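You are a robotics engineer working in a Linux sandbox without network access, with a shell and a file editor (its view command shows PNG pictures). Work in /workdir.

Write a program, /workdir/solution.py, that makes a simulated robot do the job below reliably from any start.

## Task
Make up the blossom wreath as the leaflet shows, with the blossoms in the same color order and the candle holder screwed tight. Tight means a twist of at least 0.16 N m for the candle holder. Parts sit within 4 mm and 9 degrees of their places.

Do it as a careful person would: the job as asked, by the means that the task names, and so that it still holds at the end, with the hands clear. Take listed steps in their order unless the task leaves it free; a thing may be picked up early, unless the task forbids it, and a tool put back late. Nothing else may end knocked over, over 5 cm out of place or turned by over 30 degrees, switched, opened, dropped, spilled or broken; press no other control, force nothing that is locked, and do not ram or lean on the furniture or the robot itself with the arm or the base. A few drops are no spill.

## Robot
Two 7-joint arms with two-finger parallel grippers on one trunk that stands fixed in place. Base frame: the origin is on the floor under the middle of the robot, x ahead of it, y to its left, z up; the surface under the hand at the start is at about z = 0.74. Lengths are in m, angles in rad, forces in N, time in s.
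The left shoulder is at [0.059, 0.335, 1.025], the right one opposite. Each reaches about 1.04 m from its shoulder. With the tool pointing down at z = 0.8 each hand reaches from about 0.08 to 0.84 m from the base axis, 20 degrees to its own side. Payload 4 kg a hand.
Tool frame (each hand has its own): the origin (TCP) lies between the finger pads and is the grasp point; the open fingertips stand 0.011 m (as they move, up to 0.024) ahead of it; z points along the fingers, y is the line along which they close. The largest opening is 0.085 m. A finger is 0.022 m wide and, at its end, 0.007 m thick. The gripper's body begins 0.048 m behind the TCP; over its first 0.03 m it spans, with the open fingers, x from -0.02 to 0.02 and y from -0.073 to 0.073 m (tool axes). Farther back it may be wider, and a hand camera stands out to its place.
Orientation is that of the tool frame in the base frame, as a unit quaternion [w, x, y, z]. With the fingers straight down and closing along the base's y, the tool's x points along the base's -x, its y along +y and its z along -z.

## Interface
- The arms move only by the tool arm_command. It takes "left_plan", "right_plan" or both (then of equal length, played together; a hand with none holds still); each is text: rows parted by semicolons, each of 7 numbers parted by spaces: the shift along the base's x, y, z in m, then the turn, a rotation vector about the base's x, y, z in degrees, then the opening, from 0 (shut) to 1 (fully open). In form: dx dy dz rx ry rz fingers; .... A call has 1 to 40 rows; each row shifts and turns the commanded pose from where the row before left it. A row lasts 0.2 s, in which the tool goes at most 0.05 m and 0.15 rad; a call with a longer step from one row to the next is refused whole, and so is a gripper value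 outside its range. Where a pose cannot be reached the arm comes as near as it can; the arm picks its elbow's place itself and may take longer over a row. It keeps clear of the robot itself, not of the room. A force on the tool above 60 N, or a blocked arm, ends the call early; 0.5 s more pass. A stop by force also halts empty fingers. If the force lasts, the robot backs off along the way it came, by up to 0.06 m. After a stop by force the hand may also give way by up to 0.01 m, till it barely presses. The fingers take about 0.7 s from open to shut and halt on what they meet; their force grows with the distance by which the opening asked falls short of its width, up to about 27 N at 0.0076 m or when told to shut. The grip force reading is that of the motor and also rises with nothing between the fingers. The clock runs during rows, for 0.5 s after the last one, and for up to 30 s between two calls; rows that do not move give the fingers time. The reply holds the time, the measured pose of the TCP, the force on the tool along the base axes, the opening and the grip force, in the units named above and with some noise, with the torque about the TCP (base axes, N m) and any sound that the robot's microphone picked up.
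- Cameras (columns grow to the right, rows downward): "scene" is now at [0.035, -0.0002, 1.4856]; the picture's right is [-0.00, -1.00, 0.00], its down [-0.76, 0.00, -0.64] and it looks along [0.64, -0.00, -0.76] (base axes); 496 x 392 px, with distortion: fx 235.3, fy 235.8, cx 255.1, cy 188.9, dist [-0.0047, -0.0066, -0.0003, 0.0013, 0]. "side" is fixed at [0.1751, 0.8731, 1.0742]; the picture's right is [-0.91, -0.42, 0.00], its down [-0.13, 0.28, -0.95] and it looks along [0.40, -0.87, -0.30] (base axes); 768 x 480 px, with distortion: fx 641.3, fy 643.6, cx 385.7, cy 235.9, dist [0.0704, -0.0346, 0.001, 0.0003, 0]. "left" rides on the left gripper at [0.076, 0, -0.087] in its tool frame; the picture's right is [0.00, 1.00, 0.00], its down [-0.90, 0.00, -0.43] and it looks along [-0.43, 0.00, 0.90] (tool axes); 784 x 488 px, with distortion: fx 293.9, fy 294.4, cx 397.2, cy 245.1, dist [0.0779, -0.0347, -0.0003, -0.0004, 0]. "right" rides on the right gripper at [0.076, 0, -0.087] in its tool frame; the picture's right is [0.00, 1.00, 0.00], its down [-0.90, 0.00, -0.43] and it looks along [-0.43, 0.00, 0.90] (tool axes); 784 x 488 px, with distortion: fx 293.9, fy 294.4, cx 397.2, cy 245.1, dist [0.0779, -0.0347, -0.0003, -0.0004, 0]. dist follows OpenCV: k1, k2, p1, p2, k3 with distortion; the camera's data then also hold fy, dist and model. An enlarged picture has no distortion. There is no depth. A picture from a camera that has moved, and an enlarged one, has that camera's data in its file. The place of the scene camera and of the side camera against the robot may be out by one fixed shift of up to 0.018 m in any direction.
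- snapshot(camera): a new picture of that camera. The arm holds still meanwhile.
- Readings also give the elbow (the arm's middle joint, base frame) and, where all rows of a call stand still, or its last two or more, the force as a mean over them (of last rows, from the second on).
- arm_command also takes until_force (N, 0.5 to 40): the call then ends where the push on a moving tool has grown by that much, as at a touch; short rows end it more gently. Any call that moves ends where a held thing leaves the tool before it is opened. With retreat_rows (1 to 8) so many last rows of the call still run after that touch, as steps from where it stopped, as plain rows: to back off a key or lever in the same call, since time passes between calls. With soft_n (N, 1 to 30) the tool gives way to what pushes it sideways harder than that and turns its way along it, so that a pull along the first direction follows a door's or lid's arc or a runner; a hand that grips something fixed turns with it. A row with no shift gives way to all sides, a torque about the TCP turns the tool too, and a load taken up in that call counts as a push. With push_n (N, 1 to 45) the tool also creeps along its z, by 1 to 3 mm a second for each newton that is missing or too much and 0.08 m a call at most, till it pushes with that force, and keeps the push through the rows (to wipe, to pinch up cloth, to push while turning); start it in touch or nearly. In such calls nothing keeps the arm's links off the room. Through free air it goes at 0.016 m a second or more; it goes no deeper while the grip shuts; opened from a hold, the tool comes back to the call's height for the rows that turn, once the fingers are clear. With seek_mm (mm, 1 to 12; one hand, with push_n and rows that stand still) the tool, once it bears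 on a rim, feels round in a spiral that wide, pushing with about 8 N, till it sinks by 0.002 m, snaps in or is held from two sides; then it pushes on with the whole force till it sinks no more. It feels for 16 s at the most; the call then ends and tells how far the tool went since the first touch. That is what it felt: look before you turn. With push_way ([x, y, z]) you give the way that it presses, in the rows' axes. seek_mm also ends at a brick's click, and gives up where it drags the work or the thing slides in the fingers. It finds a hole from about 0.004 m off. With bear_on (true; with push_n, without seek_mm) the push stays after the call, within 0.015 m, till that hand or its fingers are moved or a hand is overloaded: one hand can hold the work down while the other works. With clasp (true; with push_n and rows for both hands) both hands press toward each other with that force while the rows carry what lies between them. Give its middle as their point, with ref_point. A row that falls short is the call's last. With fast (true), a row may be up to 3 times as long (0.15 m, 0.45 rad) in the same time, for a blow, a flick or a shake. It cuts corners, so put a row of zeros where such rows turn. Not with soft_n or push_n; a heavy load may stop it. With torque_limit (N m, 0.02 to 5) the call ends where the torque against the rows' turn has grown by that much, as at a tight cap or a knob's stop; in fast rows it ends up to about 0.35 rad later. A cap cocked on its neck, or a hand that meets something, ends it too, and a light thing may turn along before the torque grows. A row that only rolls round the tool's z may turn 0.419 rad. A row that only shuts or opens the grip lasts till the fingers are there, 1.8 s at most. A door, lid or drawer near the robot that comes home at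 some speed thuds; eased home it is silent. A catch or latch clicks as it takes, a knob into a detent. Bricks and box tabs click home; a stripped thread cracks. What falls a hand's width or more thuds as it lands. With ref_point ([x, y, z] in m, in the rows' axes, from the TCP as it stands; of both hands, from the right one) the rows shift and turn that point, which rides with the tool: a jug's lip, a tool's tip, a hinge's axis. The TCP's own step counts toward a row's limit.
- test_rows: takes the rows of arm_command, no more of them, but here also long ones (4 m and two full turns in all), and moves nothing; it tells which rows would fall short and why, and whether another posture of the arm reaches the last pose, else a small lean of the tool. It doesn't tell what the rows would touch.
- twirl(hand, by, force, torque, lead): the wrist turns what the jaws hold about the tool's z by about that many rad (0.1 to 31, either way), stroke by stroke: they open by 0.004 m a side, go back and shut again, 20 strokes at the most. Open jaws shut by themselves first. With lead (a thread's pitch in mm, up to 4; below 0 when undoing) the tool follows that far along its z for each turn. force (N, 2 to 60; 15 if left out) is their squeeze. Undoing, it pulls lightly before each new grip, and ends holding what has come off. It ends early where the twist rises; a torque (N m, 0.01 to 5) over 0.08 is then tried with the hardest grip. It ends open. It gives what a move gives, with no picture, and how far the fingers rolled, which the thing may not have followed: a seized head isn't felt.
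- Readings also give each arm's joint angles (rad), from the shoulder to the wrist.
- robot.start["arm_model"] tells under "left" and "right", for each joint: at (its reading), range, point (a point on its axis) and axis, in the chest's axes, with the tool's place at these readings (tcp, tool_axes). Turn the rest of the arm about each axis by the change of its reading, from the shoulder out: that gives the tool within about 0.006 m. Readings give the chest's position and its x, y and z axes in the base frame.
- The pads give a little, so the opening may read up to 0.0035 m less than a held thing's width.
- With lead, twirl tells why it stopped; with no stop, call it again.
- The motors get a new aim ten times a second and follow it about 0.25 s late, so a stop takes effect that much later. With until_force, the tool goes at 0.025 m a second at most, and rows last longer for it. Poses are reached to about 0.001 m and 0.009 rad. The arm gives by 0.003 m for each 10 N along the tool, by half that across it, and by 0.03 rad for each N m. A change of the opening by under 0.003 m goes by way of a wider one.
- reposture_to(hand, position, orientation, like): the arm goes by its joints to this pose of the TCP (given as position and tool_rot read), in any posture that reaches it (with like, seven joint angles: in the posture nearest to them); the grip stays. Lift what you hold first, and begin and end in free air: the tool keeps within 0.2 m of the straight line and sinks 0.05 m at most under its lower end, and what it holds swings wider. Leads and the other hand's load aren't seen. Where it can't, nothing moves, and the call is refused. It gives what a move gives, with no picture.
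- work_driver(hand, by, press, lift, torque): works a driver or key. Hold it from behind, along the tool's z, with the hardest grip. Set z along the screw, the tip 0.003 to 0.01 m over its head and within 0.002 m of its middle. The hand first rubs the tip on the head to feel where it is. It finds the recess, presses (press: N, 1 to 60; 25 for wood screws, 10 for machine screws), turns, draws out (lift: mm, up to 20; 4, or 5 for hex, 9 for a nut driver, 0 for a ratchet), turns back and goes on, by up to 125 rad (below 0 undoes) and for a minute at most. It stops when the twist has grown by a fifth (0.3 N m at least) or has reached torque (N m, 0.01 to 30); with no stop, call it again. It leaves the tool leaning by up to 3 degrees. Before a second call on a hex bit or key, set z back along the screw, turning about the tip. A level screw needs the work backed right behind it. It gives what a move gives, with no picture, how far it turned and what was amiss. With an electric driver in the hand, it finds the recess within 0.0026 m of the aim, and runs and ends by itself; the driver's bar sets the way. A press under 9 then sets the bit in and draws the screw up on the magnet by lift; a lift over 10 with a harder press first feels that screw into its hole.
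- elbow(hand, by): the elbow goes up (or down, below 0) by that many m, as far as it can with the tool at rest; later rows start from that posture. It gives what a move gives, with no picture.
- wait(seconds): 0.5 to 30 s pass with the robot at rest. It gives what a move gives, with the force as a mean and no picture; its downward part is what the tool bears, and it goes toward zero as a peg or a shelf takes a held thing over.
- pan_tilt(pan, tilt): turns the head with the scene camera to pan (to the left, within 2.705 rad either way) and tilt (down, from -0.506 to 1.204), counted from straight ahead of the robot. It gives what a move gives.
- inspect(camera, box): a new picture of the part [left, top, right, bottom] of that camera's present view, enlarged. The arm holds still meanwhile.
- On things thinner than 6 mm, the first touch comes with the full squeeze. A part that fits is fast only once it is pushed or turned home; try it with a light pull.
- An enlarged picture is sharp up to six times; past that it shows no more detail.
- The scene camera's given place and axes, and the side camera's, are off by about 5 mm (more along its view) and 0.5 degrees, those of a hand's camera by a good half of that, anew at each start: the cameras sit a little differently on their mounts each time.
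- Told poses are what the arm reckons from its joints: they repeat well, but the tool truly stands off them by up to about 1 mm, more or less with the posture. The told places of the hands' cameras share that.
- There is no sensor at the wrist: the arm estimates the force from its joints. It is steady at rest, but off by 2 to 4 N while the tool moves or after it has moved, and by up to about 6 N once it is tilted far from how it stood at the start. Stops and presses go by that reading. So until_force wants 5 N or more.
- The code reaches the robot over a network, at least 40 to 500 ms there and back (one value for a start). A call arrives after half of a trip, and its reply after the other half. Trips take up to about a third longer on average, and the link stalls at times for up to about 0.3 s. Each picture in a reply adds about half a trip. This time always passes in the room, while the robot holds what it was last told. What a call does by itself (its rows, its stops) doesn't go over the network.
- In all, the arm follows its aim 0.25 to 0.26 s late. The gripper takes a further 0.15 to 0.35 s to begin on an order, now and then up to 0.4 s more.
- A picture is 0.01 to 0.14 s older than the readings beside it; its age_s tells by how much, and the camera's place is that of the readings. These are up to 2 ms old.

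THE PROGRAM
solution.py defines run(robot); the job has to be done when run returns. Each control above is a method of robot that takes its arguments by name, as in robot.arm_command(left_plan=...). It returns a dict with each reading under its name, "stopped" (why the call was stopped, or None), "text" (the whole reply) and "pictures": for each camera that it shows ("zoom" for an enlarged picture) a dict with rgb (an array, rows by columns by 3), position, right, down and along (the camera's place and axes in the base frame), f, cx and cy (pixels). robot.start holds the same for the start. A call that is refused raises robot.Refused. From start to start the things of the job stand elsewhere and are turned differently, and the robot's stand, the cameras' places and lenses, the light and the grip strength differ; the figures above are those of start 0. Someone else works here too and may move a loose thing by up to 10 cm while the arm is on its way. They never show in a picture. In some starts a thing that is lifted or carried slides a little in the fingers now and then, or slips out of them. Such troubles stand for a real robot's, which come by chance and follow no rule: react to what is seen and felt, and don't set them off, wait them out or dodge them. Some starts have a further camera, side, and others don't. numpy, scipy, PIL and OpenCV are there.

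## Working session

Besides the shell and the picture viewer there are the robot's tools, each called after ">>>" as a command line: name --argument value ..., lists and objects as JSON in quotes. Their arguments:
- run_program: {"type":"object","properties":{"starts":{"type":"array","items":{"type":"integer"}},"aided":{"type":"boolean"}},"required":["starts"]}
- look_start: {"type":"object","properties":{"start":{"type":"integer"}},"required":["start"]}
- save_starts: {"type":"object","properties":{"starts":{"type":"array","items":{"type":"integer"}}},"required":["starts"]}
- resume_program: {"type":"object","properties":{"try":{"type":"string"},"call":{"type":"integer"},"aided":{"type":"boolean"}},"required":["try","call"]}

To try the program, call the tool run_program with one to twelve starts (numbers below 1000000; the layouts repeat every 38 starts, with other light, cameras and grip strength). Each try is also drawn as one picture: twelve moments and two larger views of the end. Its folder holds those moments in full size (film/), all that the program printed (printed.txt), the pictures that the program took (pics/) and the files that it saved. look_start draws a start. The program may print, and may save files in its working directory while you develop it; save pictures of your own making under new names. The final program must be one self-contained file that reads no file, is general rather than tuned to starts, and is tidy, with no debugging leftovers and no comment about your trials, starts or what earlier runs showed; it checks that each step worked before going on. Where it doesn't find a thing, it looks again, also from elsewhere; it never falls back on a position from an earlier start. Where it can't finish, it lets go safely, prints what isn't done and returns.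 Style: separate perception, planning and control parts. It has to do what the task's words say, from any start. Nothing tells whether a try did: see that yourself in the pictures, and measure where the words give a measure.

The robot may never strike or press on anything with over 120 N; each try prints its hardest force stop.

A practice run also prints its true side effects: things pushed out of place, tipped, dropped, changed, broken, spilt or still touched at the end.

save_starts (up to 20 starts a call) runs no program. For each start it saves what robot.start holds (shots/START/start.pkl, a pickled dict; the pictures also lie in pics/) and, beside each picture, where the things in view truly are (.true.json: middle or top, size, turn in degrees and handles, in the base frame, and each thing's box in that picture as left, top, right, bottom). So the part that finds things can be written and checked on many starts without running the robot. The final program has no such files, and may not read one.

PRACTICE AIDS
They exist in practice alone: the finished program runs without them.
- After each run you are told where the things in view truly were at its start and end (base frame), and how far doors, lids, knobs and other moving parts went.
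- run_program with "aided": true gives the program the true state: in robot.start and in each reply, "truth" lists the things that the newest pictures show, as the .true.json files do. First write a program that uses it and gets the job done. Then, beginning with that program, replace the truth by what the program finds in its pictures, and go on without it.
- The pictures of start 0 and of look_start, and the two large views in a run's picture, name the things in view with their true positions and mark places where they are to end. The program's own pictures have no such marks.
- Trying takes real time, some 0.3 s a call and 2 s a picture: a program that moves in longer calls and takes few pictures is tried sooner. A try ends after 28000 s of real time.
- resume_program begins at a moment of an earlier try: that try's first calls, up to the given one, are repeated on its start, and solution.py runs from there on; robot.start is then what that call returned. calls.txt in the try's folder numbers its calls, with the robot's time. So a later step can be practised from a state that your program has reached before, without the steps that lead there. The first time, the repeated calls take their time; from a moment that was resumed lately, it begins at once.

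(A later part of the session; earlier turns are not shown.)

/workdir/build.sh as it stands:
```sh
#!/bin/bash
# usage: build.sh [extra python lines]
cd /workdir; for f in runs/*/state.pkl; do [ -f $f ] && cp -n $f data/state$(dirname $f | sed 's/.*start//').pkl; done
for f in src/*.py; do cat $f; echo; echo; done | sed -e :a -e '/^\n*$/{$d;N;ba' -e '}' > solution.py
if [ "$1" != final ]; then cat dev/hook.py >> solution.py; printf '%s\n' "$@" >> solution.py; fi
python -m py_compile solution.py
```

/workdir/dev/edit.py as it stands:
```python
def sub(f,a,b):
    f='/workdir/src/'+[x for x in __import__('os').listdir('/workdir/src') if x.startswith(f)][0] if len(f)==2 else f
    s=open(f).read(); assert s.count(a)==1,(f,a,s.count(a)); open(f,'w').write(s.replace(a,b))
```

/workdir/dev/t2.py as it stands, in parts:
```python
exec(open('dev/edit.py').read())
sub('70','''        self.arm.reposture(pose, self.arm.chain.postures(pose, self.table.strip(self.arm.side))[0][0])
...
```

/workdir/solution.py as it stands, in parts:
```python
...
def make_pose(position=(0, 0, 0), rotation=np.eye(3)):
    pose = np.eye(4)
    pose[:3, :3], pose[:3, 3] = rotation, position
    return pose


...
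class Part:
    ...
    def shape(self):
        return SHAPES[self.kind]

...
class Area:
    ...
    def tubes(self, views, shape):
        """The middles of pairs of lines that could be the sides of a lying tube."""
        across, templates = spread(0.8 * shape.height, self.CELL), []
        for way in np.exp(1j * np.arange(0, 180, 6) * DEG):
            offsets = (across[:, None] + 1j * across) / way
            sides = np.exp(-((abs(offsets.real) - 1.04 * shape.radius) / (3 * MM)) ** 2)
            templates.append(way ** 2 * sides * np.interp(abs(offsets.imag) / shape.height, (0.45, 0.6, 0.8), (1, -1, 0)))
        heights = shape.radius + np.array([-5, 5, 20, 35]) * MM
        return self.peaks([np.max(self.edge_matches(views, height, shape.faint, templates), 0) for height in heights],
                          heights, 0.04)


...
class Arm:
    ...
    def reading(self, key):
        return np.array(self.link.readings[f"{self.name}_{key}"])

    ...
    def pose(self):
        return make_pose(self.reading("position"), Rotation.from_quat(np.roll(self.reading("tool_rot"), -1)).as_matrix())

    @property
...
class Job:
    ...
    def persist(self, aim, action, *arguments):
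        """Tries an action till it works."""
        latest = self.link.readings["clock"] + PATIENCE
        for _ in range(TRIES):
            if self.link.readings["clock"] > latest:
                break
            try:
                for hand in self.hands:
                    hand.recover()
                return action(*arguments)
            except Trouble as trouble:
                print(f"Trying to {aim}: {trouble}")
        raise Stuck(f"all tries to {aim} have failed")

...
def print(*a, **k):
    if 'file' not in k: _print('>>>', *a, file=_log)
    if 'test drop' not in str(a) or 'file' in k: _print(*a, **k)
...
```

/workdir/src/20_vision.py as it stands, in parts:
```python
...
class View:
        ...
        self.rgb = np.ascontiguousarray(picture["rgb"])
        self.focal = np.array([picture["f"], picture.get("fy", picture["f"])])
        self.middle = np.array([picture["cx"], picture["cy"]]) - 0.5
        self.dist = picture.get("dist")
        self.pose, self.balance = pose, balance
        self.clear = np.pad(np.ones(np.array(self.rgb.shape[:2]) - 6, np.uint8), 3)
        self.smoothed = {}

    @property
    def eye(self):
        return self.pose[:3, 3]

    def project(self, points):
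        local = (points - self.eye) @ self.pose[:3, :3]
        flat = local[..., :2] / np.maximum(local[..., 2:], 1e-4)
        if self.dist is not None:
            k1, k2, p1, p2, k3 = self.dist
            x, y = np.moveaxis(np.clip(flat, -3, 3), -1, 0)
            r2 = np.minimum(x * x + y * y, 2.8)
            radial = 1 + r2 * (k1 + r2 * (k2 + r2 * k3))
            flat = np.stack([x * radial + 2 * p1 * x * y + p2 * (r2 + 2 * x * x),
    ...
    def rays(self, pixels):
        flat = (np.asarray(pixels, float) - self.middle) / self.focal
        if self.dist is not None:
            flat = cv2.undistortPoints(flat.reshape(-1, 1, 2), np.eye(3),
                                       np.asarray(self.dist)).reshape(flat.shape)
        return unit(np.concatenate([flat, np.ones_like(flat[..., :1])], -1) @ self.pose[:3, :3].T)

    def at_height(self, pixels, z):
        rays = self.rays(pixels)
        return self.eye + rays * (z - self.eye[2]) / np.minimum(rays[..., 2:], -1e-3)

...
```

```bash
cd /workdir && python - <<'E'
import re
exec(open('dev/edit.py').read())
sub('30','''            templates.append(way ** 2 * sides * np.interp(abs(offsets.imag) / shape.height, (0.45, 0.6, 0.8), (1, -1, 0)))
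''','''            along = np.interp(abs(offsets.imag) / shape.height, (0.45, 0.6, 0.8), (1, -1, 0))
            templates.append(way ** 2 * sides * along)
''')
sub('60','''        return make_pose(self.reading("position"), Rotation.from_quat(np.roll(self.reading("tool_rot"), -1)).as_matrix())
''','''        rotation = Rotation.from_quat(np.roll(self.reading("tool_rot"), -1))
        return make_pose(self.reading("position"), rotation.as_matrix())
''')
sub('60','''    @property
    def force(self):
        return self.reading("contact_force")

''','')
s=open('src/20_vision.py').read(); m=re.search(r'    def at_height.*?\n\n',s,re.S); print(m.group(0)); open('src/20_vision.py','w').write(s.replace(m.group(0),''))
E
./build.sh final && awk 'length>120' solution.py; sed -n 1,92p src/20_vision.py | grep -n "def \|^class"; grep -c "open(\|pickle\|truth" solution.py; grep twirl runs/033_start19/calls.txt runs/033_start19/log.txt | cut -c1-420; tail -14 solution.py; cp solution.py data/final_v1.py
```

```text
    def at_height(self, pixels, z):
        rays = self.rays(pixels)
        return self.eye + rays * (z - self.eye[2]) / np.minimum(rays[..., 2:], -1e-3)


6:class View:
12:    def __init__(self, picture, pose, balance=0.0):
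22:    def eye(self):
25:    def project(self, points):
37:    def rays(self, pixels):
44:    def pixel_size(self, point):
47:    def without(self, hulls):
57:    def shows(self, points):
60:    def colours(self, pixels, blur=0.7):
66:    def hues(self, points=None):
73:def told_pose(picture):
78:def sample(image, pixels):
88:def contrast(a, b):
0
runs/033_start19/calls.txt:158 368.6 s twirl
runs/033_start19/calls.txt:159 408.2 s twirl
runs/033_start19/calls.txt:160 420.7 s twirl
runs/033_start19/log.txt:#158 t368.6 l twirl {'by': 31.0, 'torque': 0.26, 'lead': np.float64(1.0)} p[465.4   0.5 803.9] F[-0.5  0.4 -0.2] o63.3 g0 fingers rolled: 15.184 | strokes: 6
runs/033_start19/log.txt:#159 t408.2 l twirl {'by': 31.0, 'torque': 0.26, 'lead': np.float64(1.0)} p[462.1  -1.4 805.2] F[-1.5  1.7  1. ] o63.3 g0 fingers rolled: 3.822 | strokes: 4 | stopped: the twist at the wrist rose to the torque asked for
runs/033_start19/log.txt:#160 t420.7 l twirl {'by': 2.0, 'torque': 0.26, 'lead': np.float64(1.0)} p[461.9  -0.7 805.4] F[-0.4  0.7  0.8] o61.2 g0 fingers rolled: 0.0 | strokes: 2 | stopped: the twist at the wrist rose to the torque asked for
            except Trouble as trouble:
                print(f"The {hand.arm.name} hand is not clear: {trouble}")


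def run(robot):
    job = Job(robot)
    try:
        job.persist("study the table", job.study_table)
        job.build()
    except Stuck as reason:
        print(f"Stopped: {reason}")
    job.clear_hands()
    undone = ", ".join(map(str, job.undone())) if job.steps else "the whole wreath"
    print(f"Not done: {undone}" if undone else "The wreath is made up.")
```

>>> run_program --starts '[20,21,22,23]'

```text
start 20: the program ran to its end; ended at 955 s after 409 calls; force stops 0; side effects: none; picture: runs/036_start20/film.png
truly, at the start (base frame, m): wreath base middle [0.465, 0.1, 0.764], turned -90.0 degrees; ring quarter middle [0.338, 0.425, 0.757], turned 0.0 degrees; ring quarter middle [0.414, 0.425, 0.757], turned 0.0 degrees; ring quarter middle [0.49, 0.425, 0.757], turned 0.0 degrees; ring quarter middle [0.566, 0.425, 0.757], turned 0.0 degrees; blossom pick middle [0.289, -0.107, 0.77], turned -69.0 degrees; leaf pick middle [0.369, -0.339, 0.759], turned 56.0 degrees; blossom pick middle [0.479, -0.352, 0.762], turned -114.0 degrees; blossom pick middle [0.611, -0.283, 0.77], turned -107.0 degrees; leaf pick middle [0.413, -0.104, 0.769], turned 26.0 degrees; blossom pick middle [0.49, -0.105, 0.772], turned 55.0 degrees; blossom pick middle [0.302, -0.222, 0.77], turned -119.0 degrees; leaf pick middle [0.569, -0.102, 0.769], turned 113.0 degrees; blossom pick middle [0.28, -0.316, 0.762], turned -172.0 degrees; blossom pick middle [0.49, -0.275, 0.772], turned 171.0 degrees; leaf pick middle [0.567, -0.191, 0.769], turned -160.0 degrees
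truly, at the end (base frame, m): wreath base middle [0.465, 0.099, 0.764], turned -90.0 degrees; ring quarter middle [0.395, 0.17, 0.771], turned 135.0 degrees; ring quarter middle [0.394, 0.029, 0.771], turned -135.0 degrees; ring quarter middle [0.537, 0.029, 0.771], turned -45.0 degrees; ring quarter middle [0.537, 0.171, 0.771], turned 45.0 degrees; blossom pick middle [0.437, 0.209, 0.786], turned -150.0 degrees; leaf pick middle [0.543, 0.021, 0.783], turned 170.0 degrees; blossom pick middle [0.356, 0.128, 0.786], turned -62.0 degrees; blossom pick middle [0.576, 0.129, 0.786], turned -75.0 degrees; leaf pick middle [0.388, 0.022, 0.783], turned 34.0 degrees; blossom pick middle [0.436, -0.01, 0.786], turned 60.0 degrees; blossom pick middle [0.496, -0.011, 0.786], turned -165.0 degrees; leaf pick middle [0.383, 0.182, 0.783], turned 140.0 degrees; blossom pick middle [0.576, 0.071, 0.786], turned -44.0 degrees; blossom pick middle [0.355, 0.07, 0.786], turned -138.0 degrees; leaf pick middle [0.548, 0.178, 0.783], turned -56.0 degrees
Trying to seat the yellow blossom: the yellow blossom did not go in
The wreath is made up.

start 21: the program ran to its end; ended at 949 s after 408 calls; force stops 0; side effects: none; picture: runs/036_start21/film.png
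truly, at the start (base frame, m): wreath base middle [0.459, -0.047, 0.764], turned -91.0 degrees; ring quarter middle [0.335, 0.279, 0.757], turned -1.0 degrees; ring quarter middle [0.411, 0.278, 0.757], turned -1.0 degrees; ring quarter middle [0.487, 0.277, 0.757], turned -1.0 degrees; ring quarter middle [0.563, 0.277, 0.757], turned -1.0 degrees; blossom pick middle [0.266, -0.215, 0.762], turned -13.0 degrees; leaf pick middle [0.385, -0.409, 0.769], turned -105.0 degrees; blossom pick middle [0.268, -0.499, 0.762], turned 31.0 degrees; blossom pick middle [0.56, -0.423, 0.772], turned -4.0 degrees; leaf pick middle [0.405, -0.25, 0.769], turned 25.0 degrees; blossom pick middle [0.482, -0.252, 0.772], turned 54.0 degrees; blossom pick middle [0.282, -0.119, 0.758], turned 17.0 degrees; leaf pick middle [0.561, -0.25, 0.769], turned 112.0 degrees; blossom pick middle [0.548, -0.504, 0.762], turned -38.0 degrees; blossom pick middle [0.48, -0.423, 0.772], turned 170.0 degrees; leaf pick middle [0.633, -0.341, 0.759], turned 89.0 degrees
truly, at the end (base frame, m): wreath base middle [0.459, -0.047, 0.764], turned -90.0 degrees; ring quarter middle [0.388, 0.024, 0.771], turned 134.0 degrees; ring quarter middle [0.387, -0.117, 0.771], turned -136.0 degrees; ring quarter middle [0.53, -0.118, 0.771], turned -45.0 degrees; ring quarter middle [0.53, 0.023, 0.771], turned 45.0 degrees; blossom pick middle [0.489, -0.156, 0.786], turned 15.0 degrees; leaf pick middle [0.54, -0.13, 0.783], turned -73.0 degrees; blossom pick middle [0.569, -0.077, 0.786], turned -91.0 degrees; blossom pick middle [0.569, -0.018, 0.786], turned 60.0 degrees; leaf pick middle [0.381, -0.125, 0.783], turned 33.0 degrees; blossom pick middle [0.488, 0.063, 0.786], turned 89.0 degrees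; blossom pick middle [0.429, 0.062, 0.786], turned -180.0 degrees; leaf pick middle [0.376, 0.035, 0.783], turned 169.0 degrees; blossom pick middle [0.349, -0.017, 0.786], turned 27.0 degrees; blossom pick middle [0.349, -0.075, 0.786], turned -121.0 degrees; leaf pick middle [0.538, 0.035, 0.783], turned 139.0 degrees
Trying to seat the white blossom: the fingers did not get round the white blossom
The wreath is made up.

start 22: the program ran to its end; ended at 811 s after 371 calls; force stops 0; side effects: none; picture: runs/036_start22/film.png
truly, at the start (base frame, m): wreath base middle [0.515, -0.05, 0.764], turned -90.0 degrees; ring quarter middle [0.388, 0.275, 0.757], turned 0.0 degrees; ring quarter middle [0.464, 0.275, 0.757], turned 0.0 degrees; ring quarter middle [0.54, 0.275, 0.757], turned 0.0 degrees; ring quarter middle [0.616, 0.275, 0.757], turned 0.0 degrees; blossom pick middle [0.35, -0.25, 0.77], turned -107.0 degrees; leaf pick middle [0.382, -0.343, 0.769], turned -61.0 degrees; blossom pick middle [0.396, -0.523, 0.762], turned -139.0 degrees; blossom pick middle [0.606, -0.479, 0.77], turned 137.0 degrees; leaf pick middle [0.463, -0.254, 0.769], turned 26.0 degrees; blossom pick middle [0.54, -0.255, 0.772], turned 55.0 degrees; blossom pick middle [0.54, -0.34, 0.772], turned 84.0 degrees; leaf pick middle [0.619, -0.252, 0.769], turned 113.0 degrees; blossom pick middle [0.38, -0.425, 0.772], turned 142.0 degrees; blossom pick middle [0.488, -0.51, 0.762], turned -59.0 degrees; leaf pick middle [0.617, -0.341, 0.769], turned -160.0 degrees
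truly, at the end (base frame, m): wreath base middle [0.515, -0.049, 0.764], turned -90.0 degrees; ring quarter middle [0.445, 0.021, 0.771], turned 135.0 degrees; ring quarter middle [0.585, 0.022, 0.771], turned 45.0 degrees; ring quarter middle [0.587, -0.12, 0.771], turned -44.0 degrees; ring quarter middle [0.446, -0.12, 0.771], turned -135.0 degrees; blossom pick middle [0.547, -0.16, 0.786], turned -105.0 degrees; leaf pick middle [0.596, -0.132, 0.783], turned -115.0 degrees; blossom pick middle [0.407, -0.021, 0.786], turned -61.0 degrees; blossom pick middle [0.625, -0.019, 0.786], turned 180.0 degrees; leaf pick middle [0.439, -0.127, 0.783], turned 35.0 degrees; blossom pick middle [0.543, 0.061, 0.786], turned 59.0 degrees; blossom pick middle [0.487, 0.061, 0.786], turned 105.0 degrees; leaf pick middle [0.435, 0.034, 0.783], turned 110.0 degrees; blossom pick middle [0.626, -0.079, 0.786], turned -117.0 degrees; blossom pick middle [0.407, -0.079, 0.786], turned 3.0 degrees; leaf pick middle [0.592, 0.03, 0.783], turned -146.0 degrees
The wreath is made up.

start 23: the program ran to its end; ended at 870 s after 371 calls; force stops 0; side effects: none; picture: runs/036_start23/film.png
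truly, at the start (base frame, m): wreath base middle [0.465, 0.0, 0.764], turned -90.0 degrees; ring quarter middle [0.338, 0.325, 0.757], turned 0.0 degrees; ring quarter middle [0.414, 0.325, 0.757], turned 0.0 degrees; ring quarter middle [0.49, 0.325, 0.757], turned 0.0 degrees; ring quarter middle [0.566, 0.325, 0.757], turned 0.0 degrees; blossom pick middle [0.33, -0.205, 0.772], turned -90.0 degrees; leaf pick middle [0.332, -0.293, 0.769], turned -61.0 degrees; blossom pick middle [0.338, -0.463, 0.762], turned 35.0 degrees; blossom pick middle [0.57, -0.375, 0.772], turned -3.0 degrees; leaf pick middle [0.413, -0.204, 0.769], turned 26.0 degrees; blossom pick middle [0.49, -0.205, 0.772], turned 55.0 degrees; blossom pick middle [0.598, -0.465, 0.762], turned -88.0 degrees; leaf pick middle [0.569, -0.202, 0.769], turned 113.0 degrees; blossom pick middle [0.33, -0.375, 0.772], turned 142.0 degrees; blossom pick middle [0.486, -0.412, 0.77], turned -54.0 degrees; leaf pick middle [0.567, -0.291, 0.769], turned -160.0 degrees
truly, at the end (base frame, m): wreath base middle [0.465, 0.001, 0.764], turned -90.0 degrees; ring quarter middle [0.395, 0.072, 0.771], turned 135.0 degrees; ring quarter middle [0.395, -0.07, 0.771], turned -135.0 degrees; ring quarter middle [0.537, -0.07, 0.771], turned -45.0 degrees; ring quarter middle [0.536, 0.072, 0.771], turned 45.0 degrees; blossom pick middle [0.496, -0.11, 0.786], turned -90.0 degrees; leaf pick middle [0.545, -0.083, 0.783], turned -116.0 degrees; blossom pick middle [0.356, 0.031, 0.786], turned 105.0 degrees; blossom pick middle [0.574, 0.031, 0.786], turned 51.0 degrees; leaf pick middle [0.389, -0.077, 0.783], turned 35.0 degrees; blossom pick middle [0.494, 0.111, 0.786], turned 60.0 degrees; blossom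 pick middle [0.437, 0.111, 0.786], turned -30.0 degrees; leaf pick middle [0.383, 0.084, 0.783], turned 140.0 degrees; blossom pick middle [0.576, -0.028, 0.786], turned -120.0 degrees; blossom pick middle [0.356, -0.029, 0.786], turned 0.0 degrees; leaf pick middle [0.543, 0.08, 0.783], turned -146.0 degrees
The wreath is made up.
```

```bash
cd /workdir; uptime; ps -eo pid,pcpu,etime,cmd --sort=-pcpu | head -4 | cut -c1-140; cat > dev/verify.py <<'E'
import sys,glob,cv2,json,numpy as np
rows=[]
for run in sys.argv[1:]:
    P=sorted(glob.glob(f'runs/{run}/pics/*.png'),key=lambda s:int(s.split('/')[-1].split('_')[0]))
    k=max(i for i,p in enumerate(P[:60]) if 'scene' in p and 'zoom' in P[i+1]); Z=[p for p in P if 'zoom' in p]
    def fit(p,w=400,h=300,c=1.0):
        im=cv2.imread(p); H,W=im.shape[:2]; ww=min(W,int(H*w/h)); im=im[:,(W-ww)//2:(W+ww)//2]; return cv2.resize(im,(w,h),interpolation=cv2.INTER_AREA)
    L=cv2.imread(P[k+1]); H,W=L.shape[:2]; L=cv2.resize(L[int(H*.5):,int(W*.55):],(300,300),interpolation=cv2.INTER_CUBIC)
    row=np.hstack([L,fit(Z[-6]),fit(Z[-1]),fit(sorted(glob.glob(f'runs/{run}/film/*'))[-1])]); cv2.putText(row,run,(305,16),0,.55,(0,0,255),2); rows.append(row)
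cv2.imwrite('v/a.png',np.vstack(rows))
E
python dev/verify.py 036_start2{0,1,2,3}; grep -c twirl runs/036*/calls.txt; grep -n "rays" solution.py
```

```text
 08:07:01 up 21:00,  0 users,  load average: 0.91, 0.56, 0.55
  PID %CPU     ELAPSED CMD
10082  0.5       47:27 [kdamond.0]
    1  0.3    21:00:20 /process_api --firecracker-init --addr 0.0.0.0:2024 --max-ws-buffer-size 32768 --block-local-connections --log-vsock-
runs/036_start20/calls.txt:3
runs/036_start21/calls.txt:3
runs/036_start22/calls.txt:3
runs/036_start23/calls.txt:3
405:    def rays(self, pixels):
1182:    """One arm's joints. All methods take and give arrays of many postures at once."""
```

View /workdir/v/a.png

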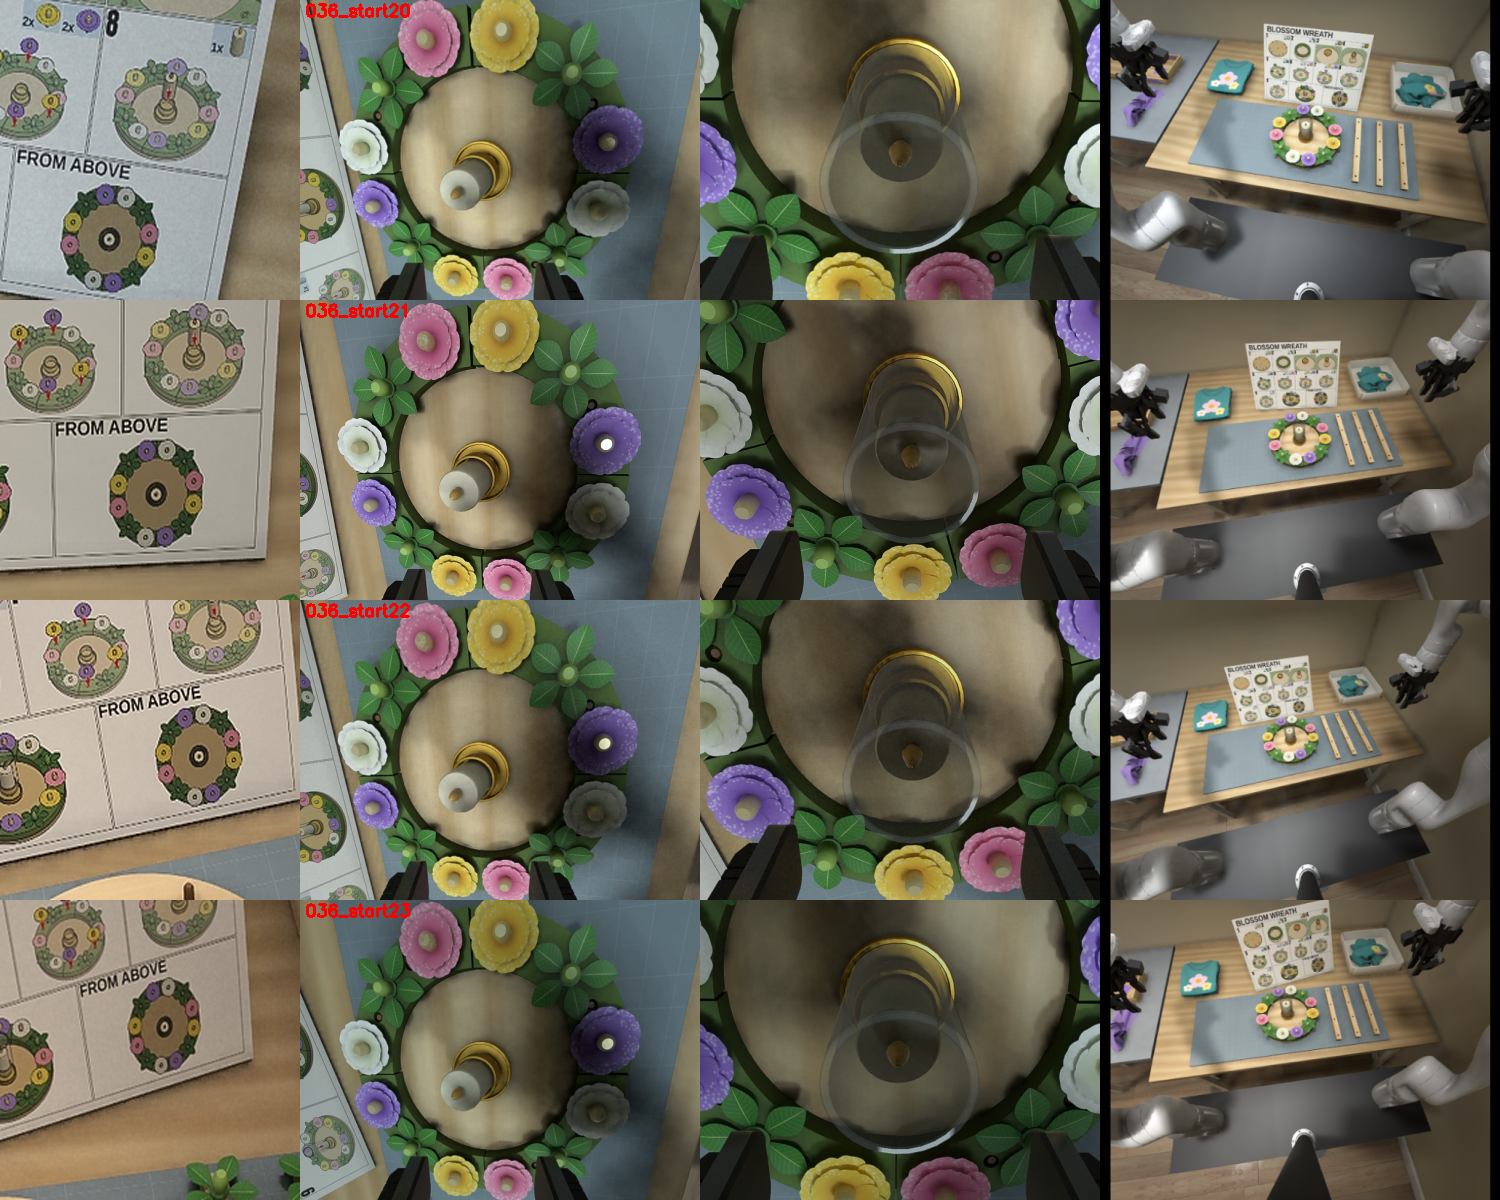

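```bash
cd /workdir && python - <<'E'
import re
exec(open('dev/edit.py').read())
s=open('src/20_vision.py').read(); m=re.search(r'    def rays.*?\n\n',s,re.S); open('src/20_vision.py','w').write(s.replace(m.group(0),''))
sub('80','''        """Tries an action till it works."""''','''        """Tries an action till it works. A picture that can't be worked out also counts as a failed try."""''')
sub('80','''            except Trouble as trouble:
                print(f"Trying''','''            except (Trouble, ValueError, cv2.error) as trouble:
                print(f"Trying''')
E
./build.sh final && awk 'length>120' solution.py; sed -n 1,42p src/20_vision.py; python -c "import solution" && cp solution.py data/final_v2.py
```

```text
# =============================================================================
# Perception: pictures and the fitting of shapes to their edges
# =============================================================================


class View:
    """A picture with the pose of its camera and a mask of what is clear in it.

    balance is the hue that this camera sees in the base's wood; hues count from there.
    """

    def __init__(self, picture, pose, balance=0.0):
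        self.rgb = np.ascontiguousarray(picture["rgb"])
        self.focal = np.array([picture["f"], picture.get("fy", picture["f"])])
        self.middle = np.array([picture["cx"], picture["cy"]]) - 0.5
        self.dist = picture.get("dist")
        self.pose, self.balance = pose, balance
        self.clear = np.pad(np.ones(np.array(self.rgb.shape[:2]) - 6, np.uint8), 3)
        self.smoothed = {}

    @property
    def eye(self):
        return self.pose[:3, 3]

    def project(self, points):
        local = (points - self.eye) @ self.pose[:3, :3]
        flat = local[..., :2] / np.maximum(local[..., 2:], 1e-4)
        if self.dist is not None:
            k1, k2, p1, p2, k3 = self.dist
            x, y = np.moveaxis(np.clip(flat, -3, 3), -1, 0)
            r2 = np.minimum(x * x + y * y, 2.8)
            radial = 1 + r2 * (k1 + r2 * (k2 + r2 * k3))
            flat = np.stack([x * radial + 2 * p1 * x * y + p2 * (r2 + 2 * x * x),
                             y * radial + 2 * p2 * x * y + p1 * (r2 + 2 * y * y)], -1)
        return flat * self.focal + self.middle

    def pixel_size(self, point):
        return max((point - self.eye) @ self.pose[:3, 2], 0.01) / self.focal[0]

    def without(self, hulls):
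        """The same view with whatever the hulls cover masked out."""
        view = copy(self)
```

>>> run_program --starts '[24,25,26,27]'

```text
start 24: the program ran to its end; ended at 822 s after 373 calls; force stops 0; side effects: none; picture: runs/037_start24/film.png
truly, at the start (base frame, m): wreath base middle [0.515, -0.1, 0.764], turned -90.0 degrees; ring quarter middle [0.388, 0.225, 0.757], turned 0.0 degrees; ring quarter middle [0.464, 0.225, 0.757], turned 0.0 degrees; ring quarter middle [0.54, 0.225, 0.757], turned 0.0 degrees; ring quarter middle [0.616, 0.225, 0.757], turned 0.0 degrees; blossom pick middle [0.38, -0.305, 0.772], turned -90.0 degrees; leaf pick middle [0.382, -0.393, 0.769], turned -61.0 degrees; blossom pick middle [0.65, -0.555, 0.762], turned 163.0 degrees; blossom pick middle [0.474, -0.566, 0.762], turned 144.0 degrees; leaf pick middle [0.463, -0.304, 0.769], turned 26.0 degrees; blossom pick middle [0.708, -0.396, 0.762], turned -71.0 degrees; blossom pick middle [0.54, -0.39, 0.772], turned 84.0 degrees; leaf pick middle [0.619, -0.302, 0.769], turned 113.0 degrees; blossom pick middle [0.355, -0.549, 0.762], turned 13.0 degrees; blossom pick middle [0.568, -0.556, 0.762], turned 151.0 degrees; leaf pick middle [0.617, -0.391, 0.769], turned -160.0 degrees
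truly, at the end (base frame, m): wreath base middle [0.515, -0.099, 0.764], turned -90.0 degrees; ring quarter middle [0.445, -0.029, 0.771], turned 135.0 degrees; ring quarter middle [0.586, -0.028, 0.771], turned 45.0 degrees; ring quarter middle [0.445, -0.171, 0.771], turned -135.0 degrees; ring quarter middle [0.586, -0.17, 0.771], turned -45.0 degrees; blossom pick middle [0.546, -0.209, 0.786], turned -75.0 degrees; leaf pick middle [0.599, -0.181, 0.783], turned -25.0 degrees; blossom pick middle [0.406, -0.07, 0.786], turned -120.0 degrees; blossom pick middle [0.405, -0.13, 0.786], turned -150.0 degrees; leaf pick middle [0.437, -0.177, 0.783], turned 64.0 degrees; blossom pick middle [0.544, 0.011, 0.786], turned -15.0 degrees; blossom pick middle [0.486, 0.009, 0.786], turned 136.0 degrees; leaf pick middle [0.594, -0.015, 0.783], turned 94.0 degrees; blossom pick middle [0.625, -0.128, 0.786], turned 105.0 degrees; blossom pick middle [0.625, -0.069, 0.786], turned -150.0 degrees; leaf pick middle [0.435, -0.023, 0.783], turned -71.0 degrees
The wreath is made up.

start 25: the program ran to its end; ended at 845 s after 371 calls; force stops 0; side effects: none; picture: runs/037_start25/film.png
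truly, at the start (base frame, m): wreath base middle [0.515, 0.05, 0.764], turned -90.0 degrees; ring quarter middle [0.365, 0.401, 0.757], turned -4.0 degrees; ring quarter middle [0.464, 0.375, 0.757], turned 0.0 degrees; ring quarter middle [0.54, 0.375, 0.757], turned 0.0 degrees; ring quarter middle [0.616, 0.375, 0.757], turned 0.0 degrees; blossom pick middle [0.38, -0.155, 0.772], turned -90.0 degrees; leaf pick middle [0.382, -0.243, 0.769], turned -61.0 degrees; blossom pick middle [0.479, -0.399, 0.762], turned 8.0 degrees; blossom pick middle [0.723, -0.229, 0.762], turned -77.0 degrees; leaf pick middle [0.463, -0.154, 0.769], turned 26.0 degrees; blossom pick middle [0.54, -0.155, 0.772], turned 55.0 degrees; blossom pick middle [0.602, -0.408, 0.762], turned 60.0 degrees; leaf pick middle [0.619, -0.152, 0.769], turned 113.0 degrees; blossom pick middle [0.38, -0.325, 0.772], turned 142.0 degrees; blossom pick middle [0.383, -0.412, 0.762], turned -95.0 degrees; leaf pick middle [0.629, -0.278, 0.767], turned 151.0 degrees
truly, at the end (base frame, m): wreath base middle [0.515, 0.051, 0.764], turned -90.0 degrees; ring quarter middle [0.444, 0.121, 0.771], turned 135.0 degrees; ring quarter middle [0.586, 0.122, 0.771], turned 45.0 degrees; ring quarter middle [0.587, -0.02, 0.771], turned -45.0 degrees; ring quarter middle [0.445, -0.02, 0.771], turned -135.0 degrees; blossom pick middle [0.545, -0.058, 0.786], turned 135.0 degrees; leaf pick middle [0.6, -0.03, 0.783], turned -12.0 degrees; blossom pick middle [0.406, 0.08, 0.786], turned 60.0 degrees; blossom pick middle [0.625, 0.08, 0.786], turned -45.0 degrees; leaf pick middle [0.438, -0.027, 0.783], turned 36.0 degrees; blossom pick middle [0.545, 0.162, 0.786], turned 89.0 degrees; blossom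 pick middle [0.485, 0.161, 0.786], turned 105.0 degrees; leaf pick middle [0.432, 0.134, 0.783], turned 139.0 degrees; blossom pick middle [0.626, 0.022, 0.786], turned -104.0 degrees; blossom pick middle [0.406, 0.022, 0.786], turned -30.0 degrees; leaf pick middle [0.593, 0.132, 0.783], turned 169.0 degrees
The wreath is made up.

start 26: the program ran to its end; ended at 865 s after 400 calls; force stops 0; side effects: none; picture: runs/037_start26/film.png
truly, at the start (base frame, m): wreath base middle [0.434, 0.098, 0.764], turned -89.0 degrees; ring quarter middle [0.338, 0.425, 0.757], turned 0.0 degrees; ring quarter middle [0.414, 0.425, 0.757], turned 0.0 degrees; ring quarter middle [0.49, 0.425, 0.757], turned 0.0 degrees; ring quarter middle [0.566, 0.425, 0.757], turned 0.0 degrees; blossom pick middle [0.33, -0.105, 0.772], turned -90.0 degrees; leaf pick middle [0.516, -0.363, 0.759], turned 13.0 degrees; blossom pick middle [0.387, -0.359, 0.762], turned 84.0 degrees; blossom pick middle [0.57, -0.275, 0.772], turned -3.0 degrees; leaf pick middle [0.413, -0.104, 0.769], turned 26.0 degrees; blossom pick middle [0.49, -0.105, 0.772], turned 55.0 degrees; blossom pick middle [0.671, -0.162, 0.762], turned -54.0 degrees; leaf pick middle [0.569, -0.102, 0.769], turned 113.0 degrees; blossom pick middle [0.278, -0.329, 0.762], turned 52.0 degrees; blossom pick middle [0.49, -0.275, 0.772], turned 171.0 degrees; leaf pick middle [0.567, -0.191, 0.769], turned -160.0 degrees
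truly, at the end (base frame, m): wreath base middle [0.437, 0.1, 0.764], turned -90.0 degrees; ring quarter middle [0.365, 0.171, 0.771], turned 135.0 degrees; ring quarter middle [0.367, 0.03, 0.771], turned -135.0 degrees; ring quarter middle [0.508, 0.029, 0.771], turned -45.0 degrees; ring quarter middle [0.508, 0.171, 0.771], turned 45.0 degrees; blossom pick middle [0.467, -0.01, 0.786], turned 135.0 degrees; leaf pick middle [0.521, 0.183, 0.783], turned 30.0 degrees; blossom pick middle [0.327, 0.131, 0.786], turned 149.0 degrees; blossom pick middle [0.328, 0.072, 0.786], turned 30.0 degrees; leaf pick middle [0.521, 0.02, 0.783], turned 20.0 degrees; blossom pick middle [0.466, 0.211, 0.786], turned 62.0 degrees; blossom pick middle [0.407, 0.21, 0.786], turned -30.0 degrees; leaf pick middle [0.354, 0.183, 0.783], turned 140.0 degrees; blossom pick middle [0.546, 0.071, 0.786], turned 180.0 degrees; blossom pick middle [0.547, 0.131, 0.786], turned -178.0 degrees; leaf pick middle [0.356, 0.017, 0.783], turned -114.0 degrees
Trying to seat the dark green leaf: the dark green leaf did not go in
The wreath is made up.

start 27: the program ran to its end; ended at 1960 s after 629 calls; force stops 0; side effects: none; picture: runs/037_start27/film.png
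truly, at the start (base frame, m): wreath base middle [0.452, -0.003, 0.764], turned 176.0 degrees; ring quarter middle [0.388, 0.325, 0.757], turned 0.0 degrees; ring quarter middle [0.464, 0.325, 0.757], turned 0.0 degrees; ring quarter middle [0.54, 0.325, 0.757], turned 0.0 degrees; ring quarter middle [0.616, 0.325, 0.757], turned 0.0 degrees; blossom pick middle [0.622, -0.455, 0.762], turned -2.0 degrees; leaf pick middle [0.415, -0.343, 0.767], turned 101.0 degrees; blossom pick middle [0.521, -0.344, 0.763], turned 9.0 degrees; blossom pick middle [0.62, -0.375, 0.772], turned -3.0 degrees; leaf pick middle [0.463, -0.204, 0.769], turned 26.0 degrees; blossom pick middle [0.54, -0.205, 0.772], turned 55.0 degrees; blossom pick middle [0.503, -0.46, 0.762], turned -89.0 degrees; leaf pick middle [0.619, -0.202, 0.769], turned 113.0 degrees; blossom pick middle [0.374, -0.426, 0.758], turned -73.0 degrees; blossom pick middle [0.711, -0.275, 0.762], turned -15.0 degrees; leaf pick middle [0.617, -0.291, 0.769], turned -160.0 degrees
truly, at the end (base frame, m): wreath base middle [0.452, -0.002, 0.764], turned 176.0 degrees; ring quarter middle [0.385, 0.073, 0.771], turned 132.0 degrees; ring quarter middle [0.527, 0.064, 0.771], turned 41.0 degrees; ring quarter middle [0.518, -0.077, 0.771], turned -49.0 degrees; ring quarter middle [0.377, -0.068, 0.771], turned -137.0 degrees; blossom pick middle [0.428, 0.11, 0.786], turned 56.0 degrees; leaf pick middle [0.526, -0.084, 0.783], turned 122.0 degrees; blossom pick middle [0.344, 0.033, 0.786], turned -2.0 degrees; blossom pick middle [0.34, -0.025, 0.786], turned 67.0 degrees; leaf pick middle [0.37, -0.076, 0.783], turned 31.0 degrees; blossom pick middle [0.488, 0.106, 0.786], turned 71.0 degrees; blossom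 pick middle [0.475, -0.113, 0.786], turned 101.0 degrees; leaf pick middle [0.374, 0.086, 0.783], turned 135.0 degrees; blossom pick middle [0.559, -0.038, 0.786], turned 126.0 degrees; blossom pick middle [0.563, 0.02, 0.786], turned 4.0 degrees; leaf pick middle [0.535, 0.071, 0.783], turned -135.0 degrees
Trying to seat the brass dish: the left arm was stopped: stopped in row 1 (left hand): the held thing left the tool; the commanded pose is now the measured one
Trying to seat the pink blossom: the fingers did not get round the pink blossom
Trying to seat the clear glass: the clear glass has moved
Trying to seat the clear glass: the clear glass is not where it should be
Trying to seat the clear glass: the clear glass is not where it should be
Trying to seat the clear glass: the clear glass has moved
Trying to seat the clear glass: the clear glass is not where it should be
Trying to seat the clear glass: the fingers did not get round the clear glass
Trying to seat the clear glass: the clear glass has moved
Stopped: all tries to seat the clear glass have failed
Not done: clear glass
```

```bash
cd /workdir && python dev/verify.py 037_start24 037_start25 037_start26 037_start27; cat runs/037_start27/printed.txt; ls runs/037_start27 runs/037_start27/film; ls runs/037_start27/pics | wc -l
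```

```text
Trying to seat the brass dish: the left arm was stopped: stopped in row 1 (left hand): the held thing left the tool; the commanded pose is now the measured one
Trying to seat the pink blossom: the fingers did not get round the pink blossom
Trying to seat the clear glass: the clear glass has moved
Trying to seat the clear glass: the clear glass is not where it should be
Trying to seat the clear glass: the clear glass is not where it should be
Trying to seat the clear glass: the clear glass has moved
Trying to seat the clear glass: the clear glass is not where it should be
Trying to seat the clear glass: the fingers did not get round the clear glass
Trying to seat the clear glass: the clear glass has moved
Stopped: all tries to seat the clear glass have failed
Not done: clear glass
runs/037_start27:
calls.txt
film
film.png
pics
printed.txt
solution.py

runs/037_start27/film:
00_0s.png
01_35s.png
02_77s.png
03_201s.png
04_287s.png
05_445s.png
06_633s.png
07_868s.png
08_1148s.png
09_1427s.png
10_1666s.png
11_1960s.png
450
```

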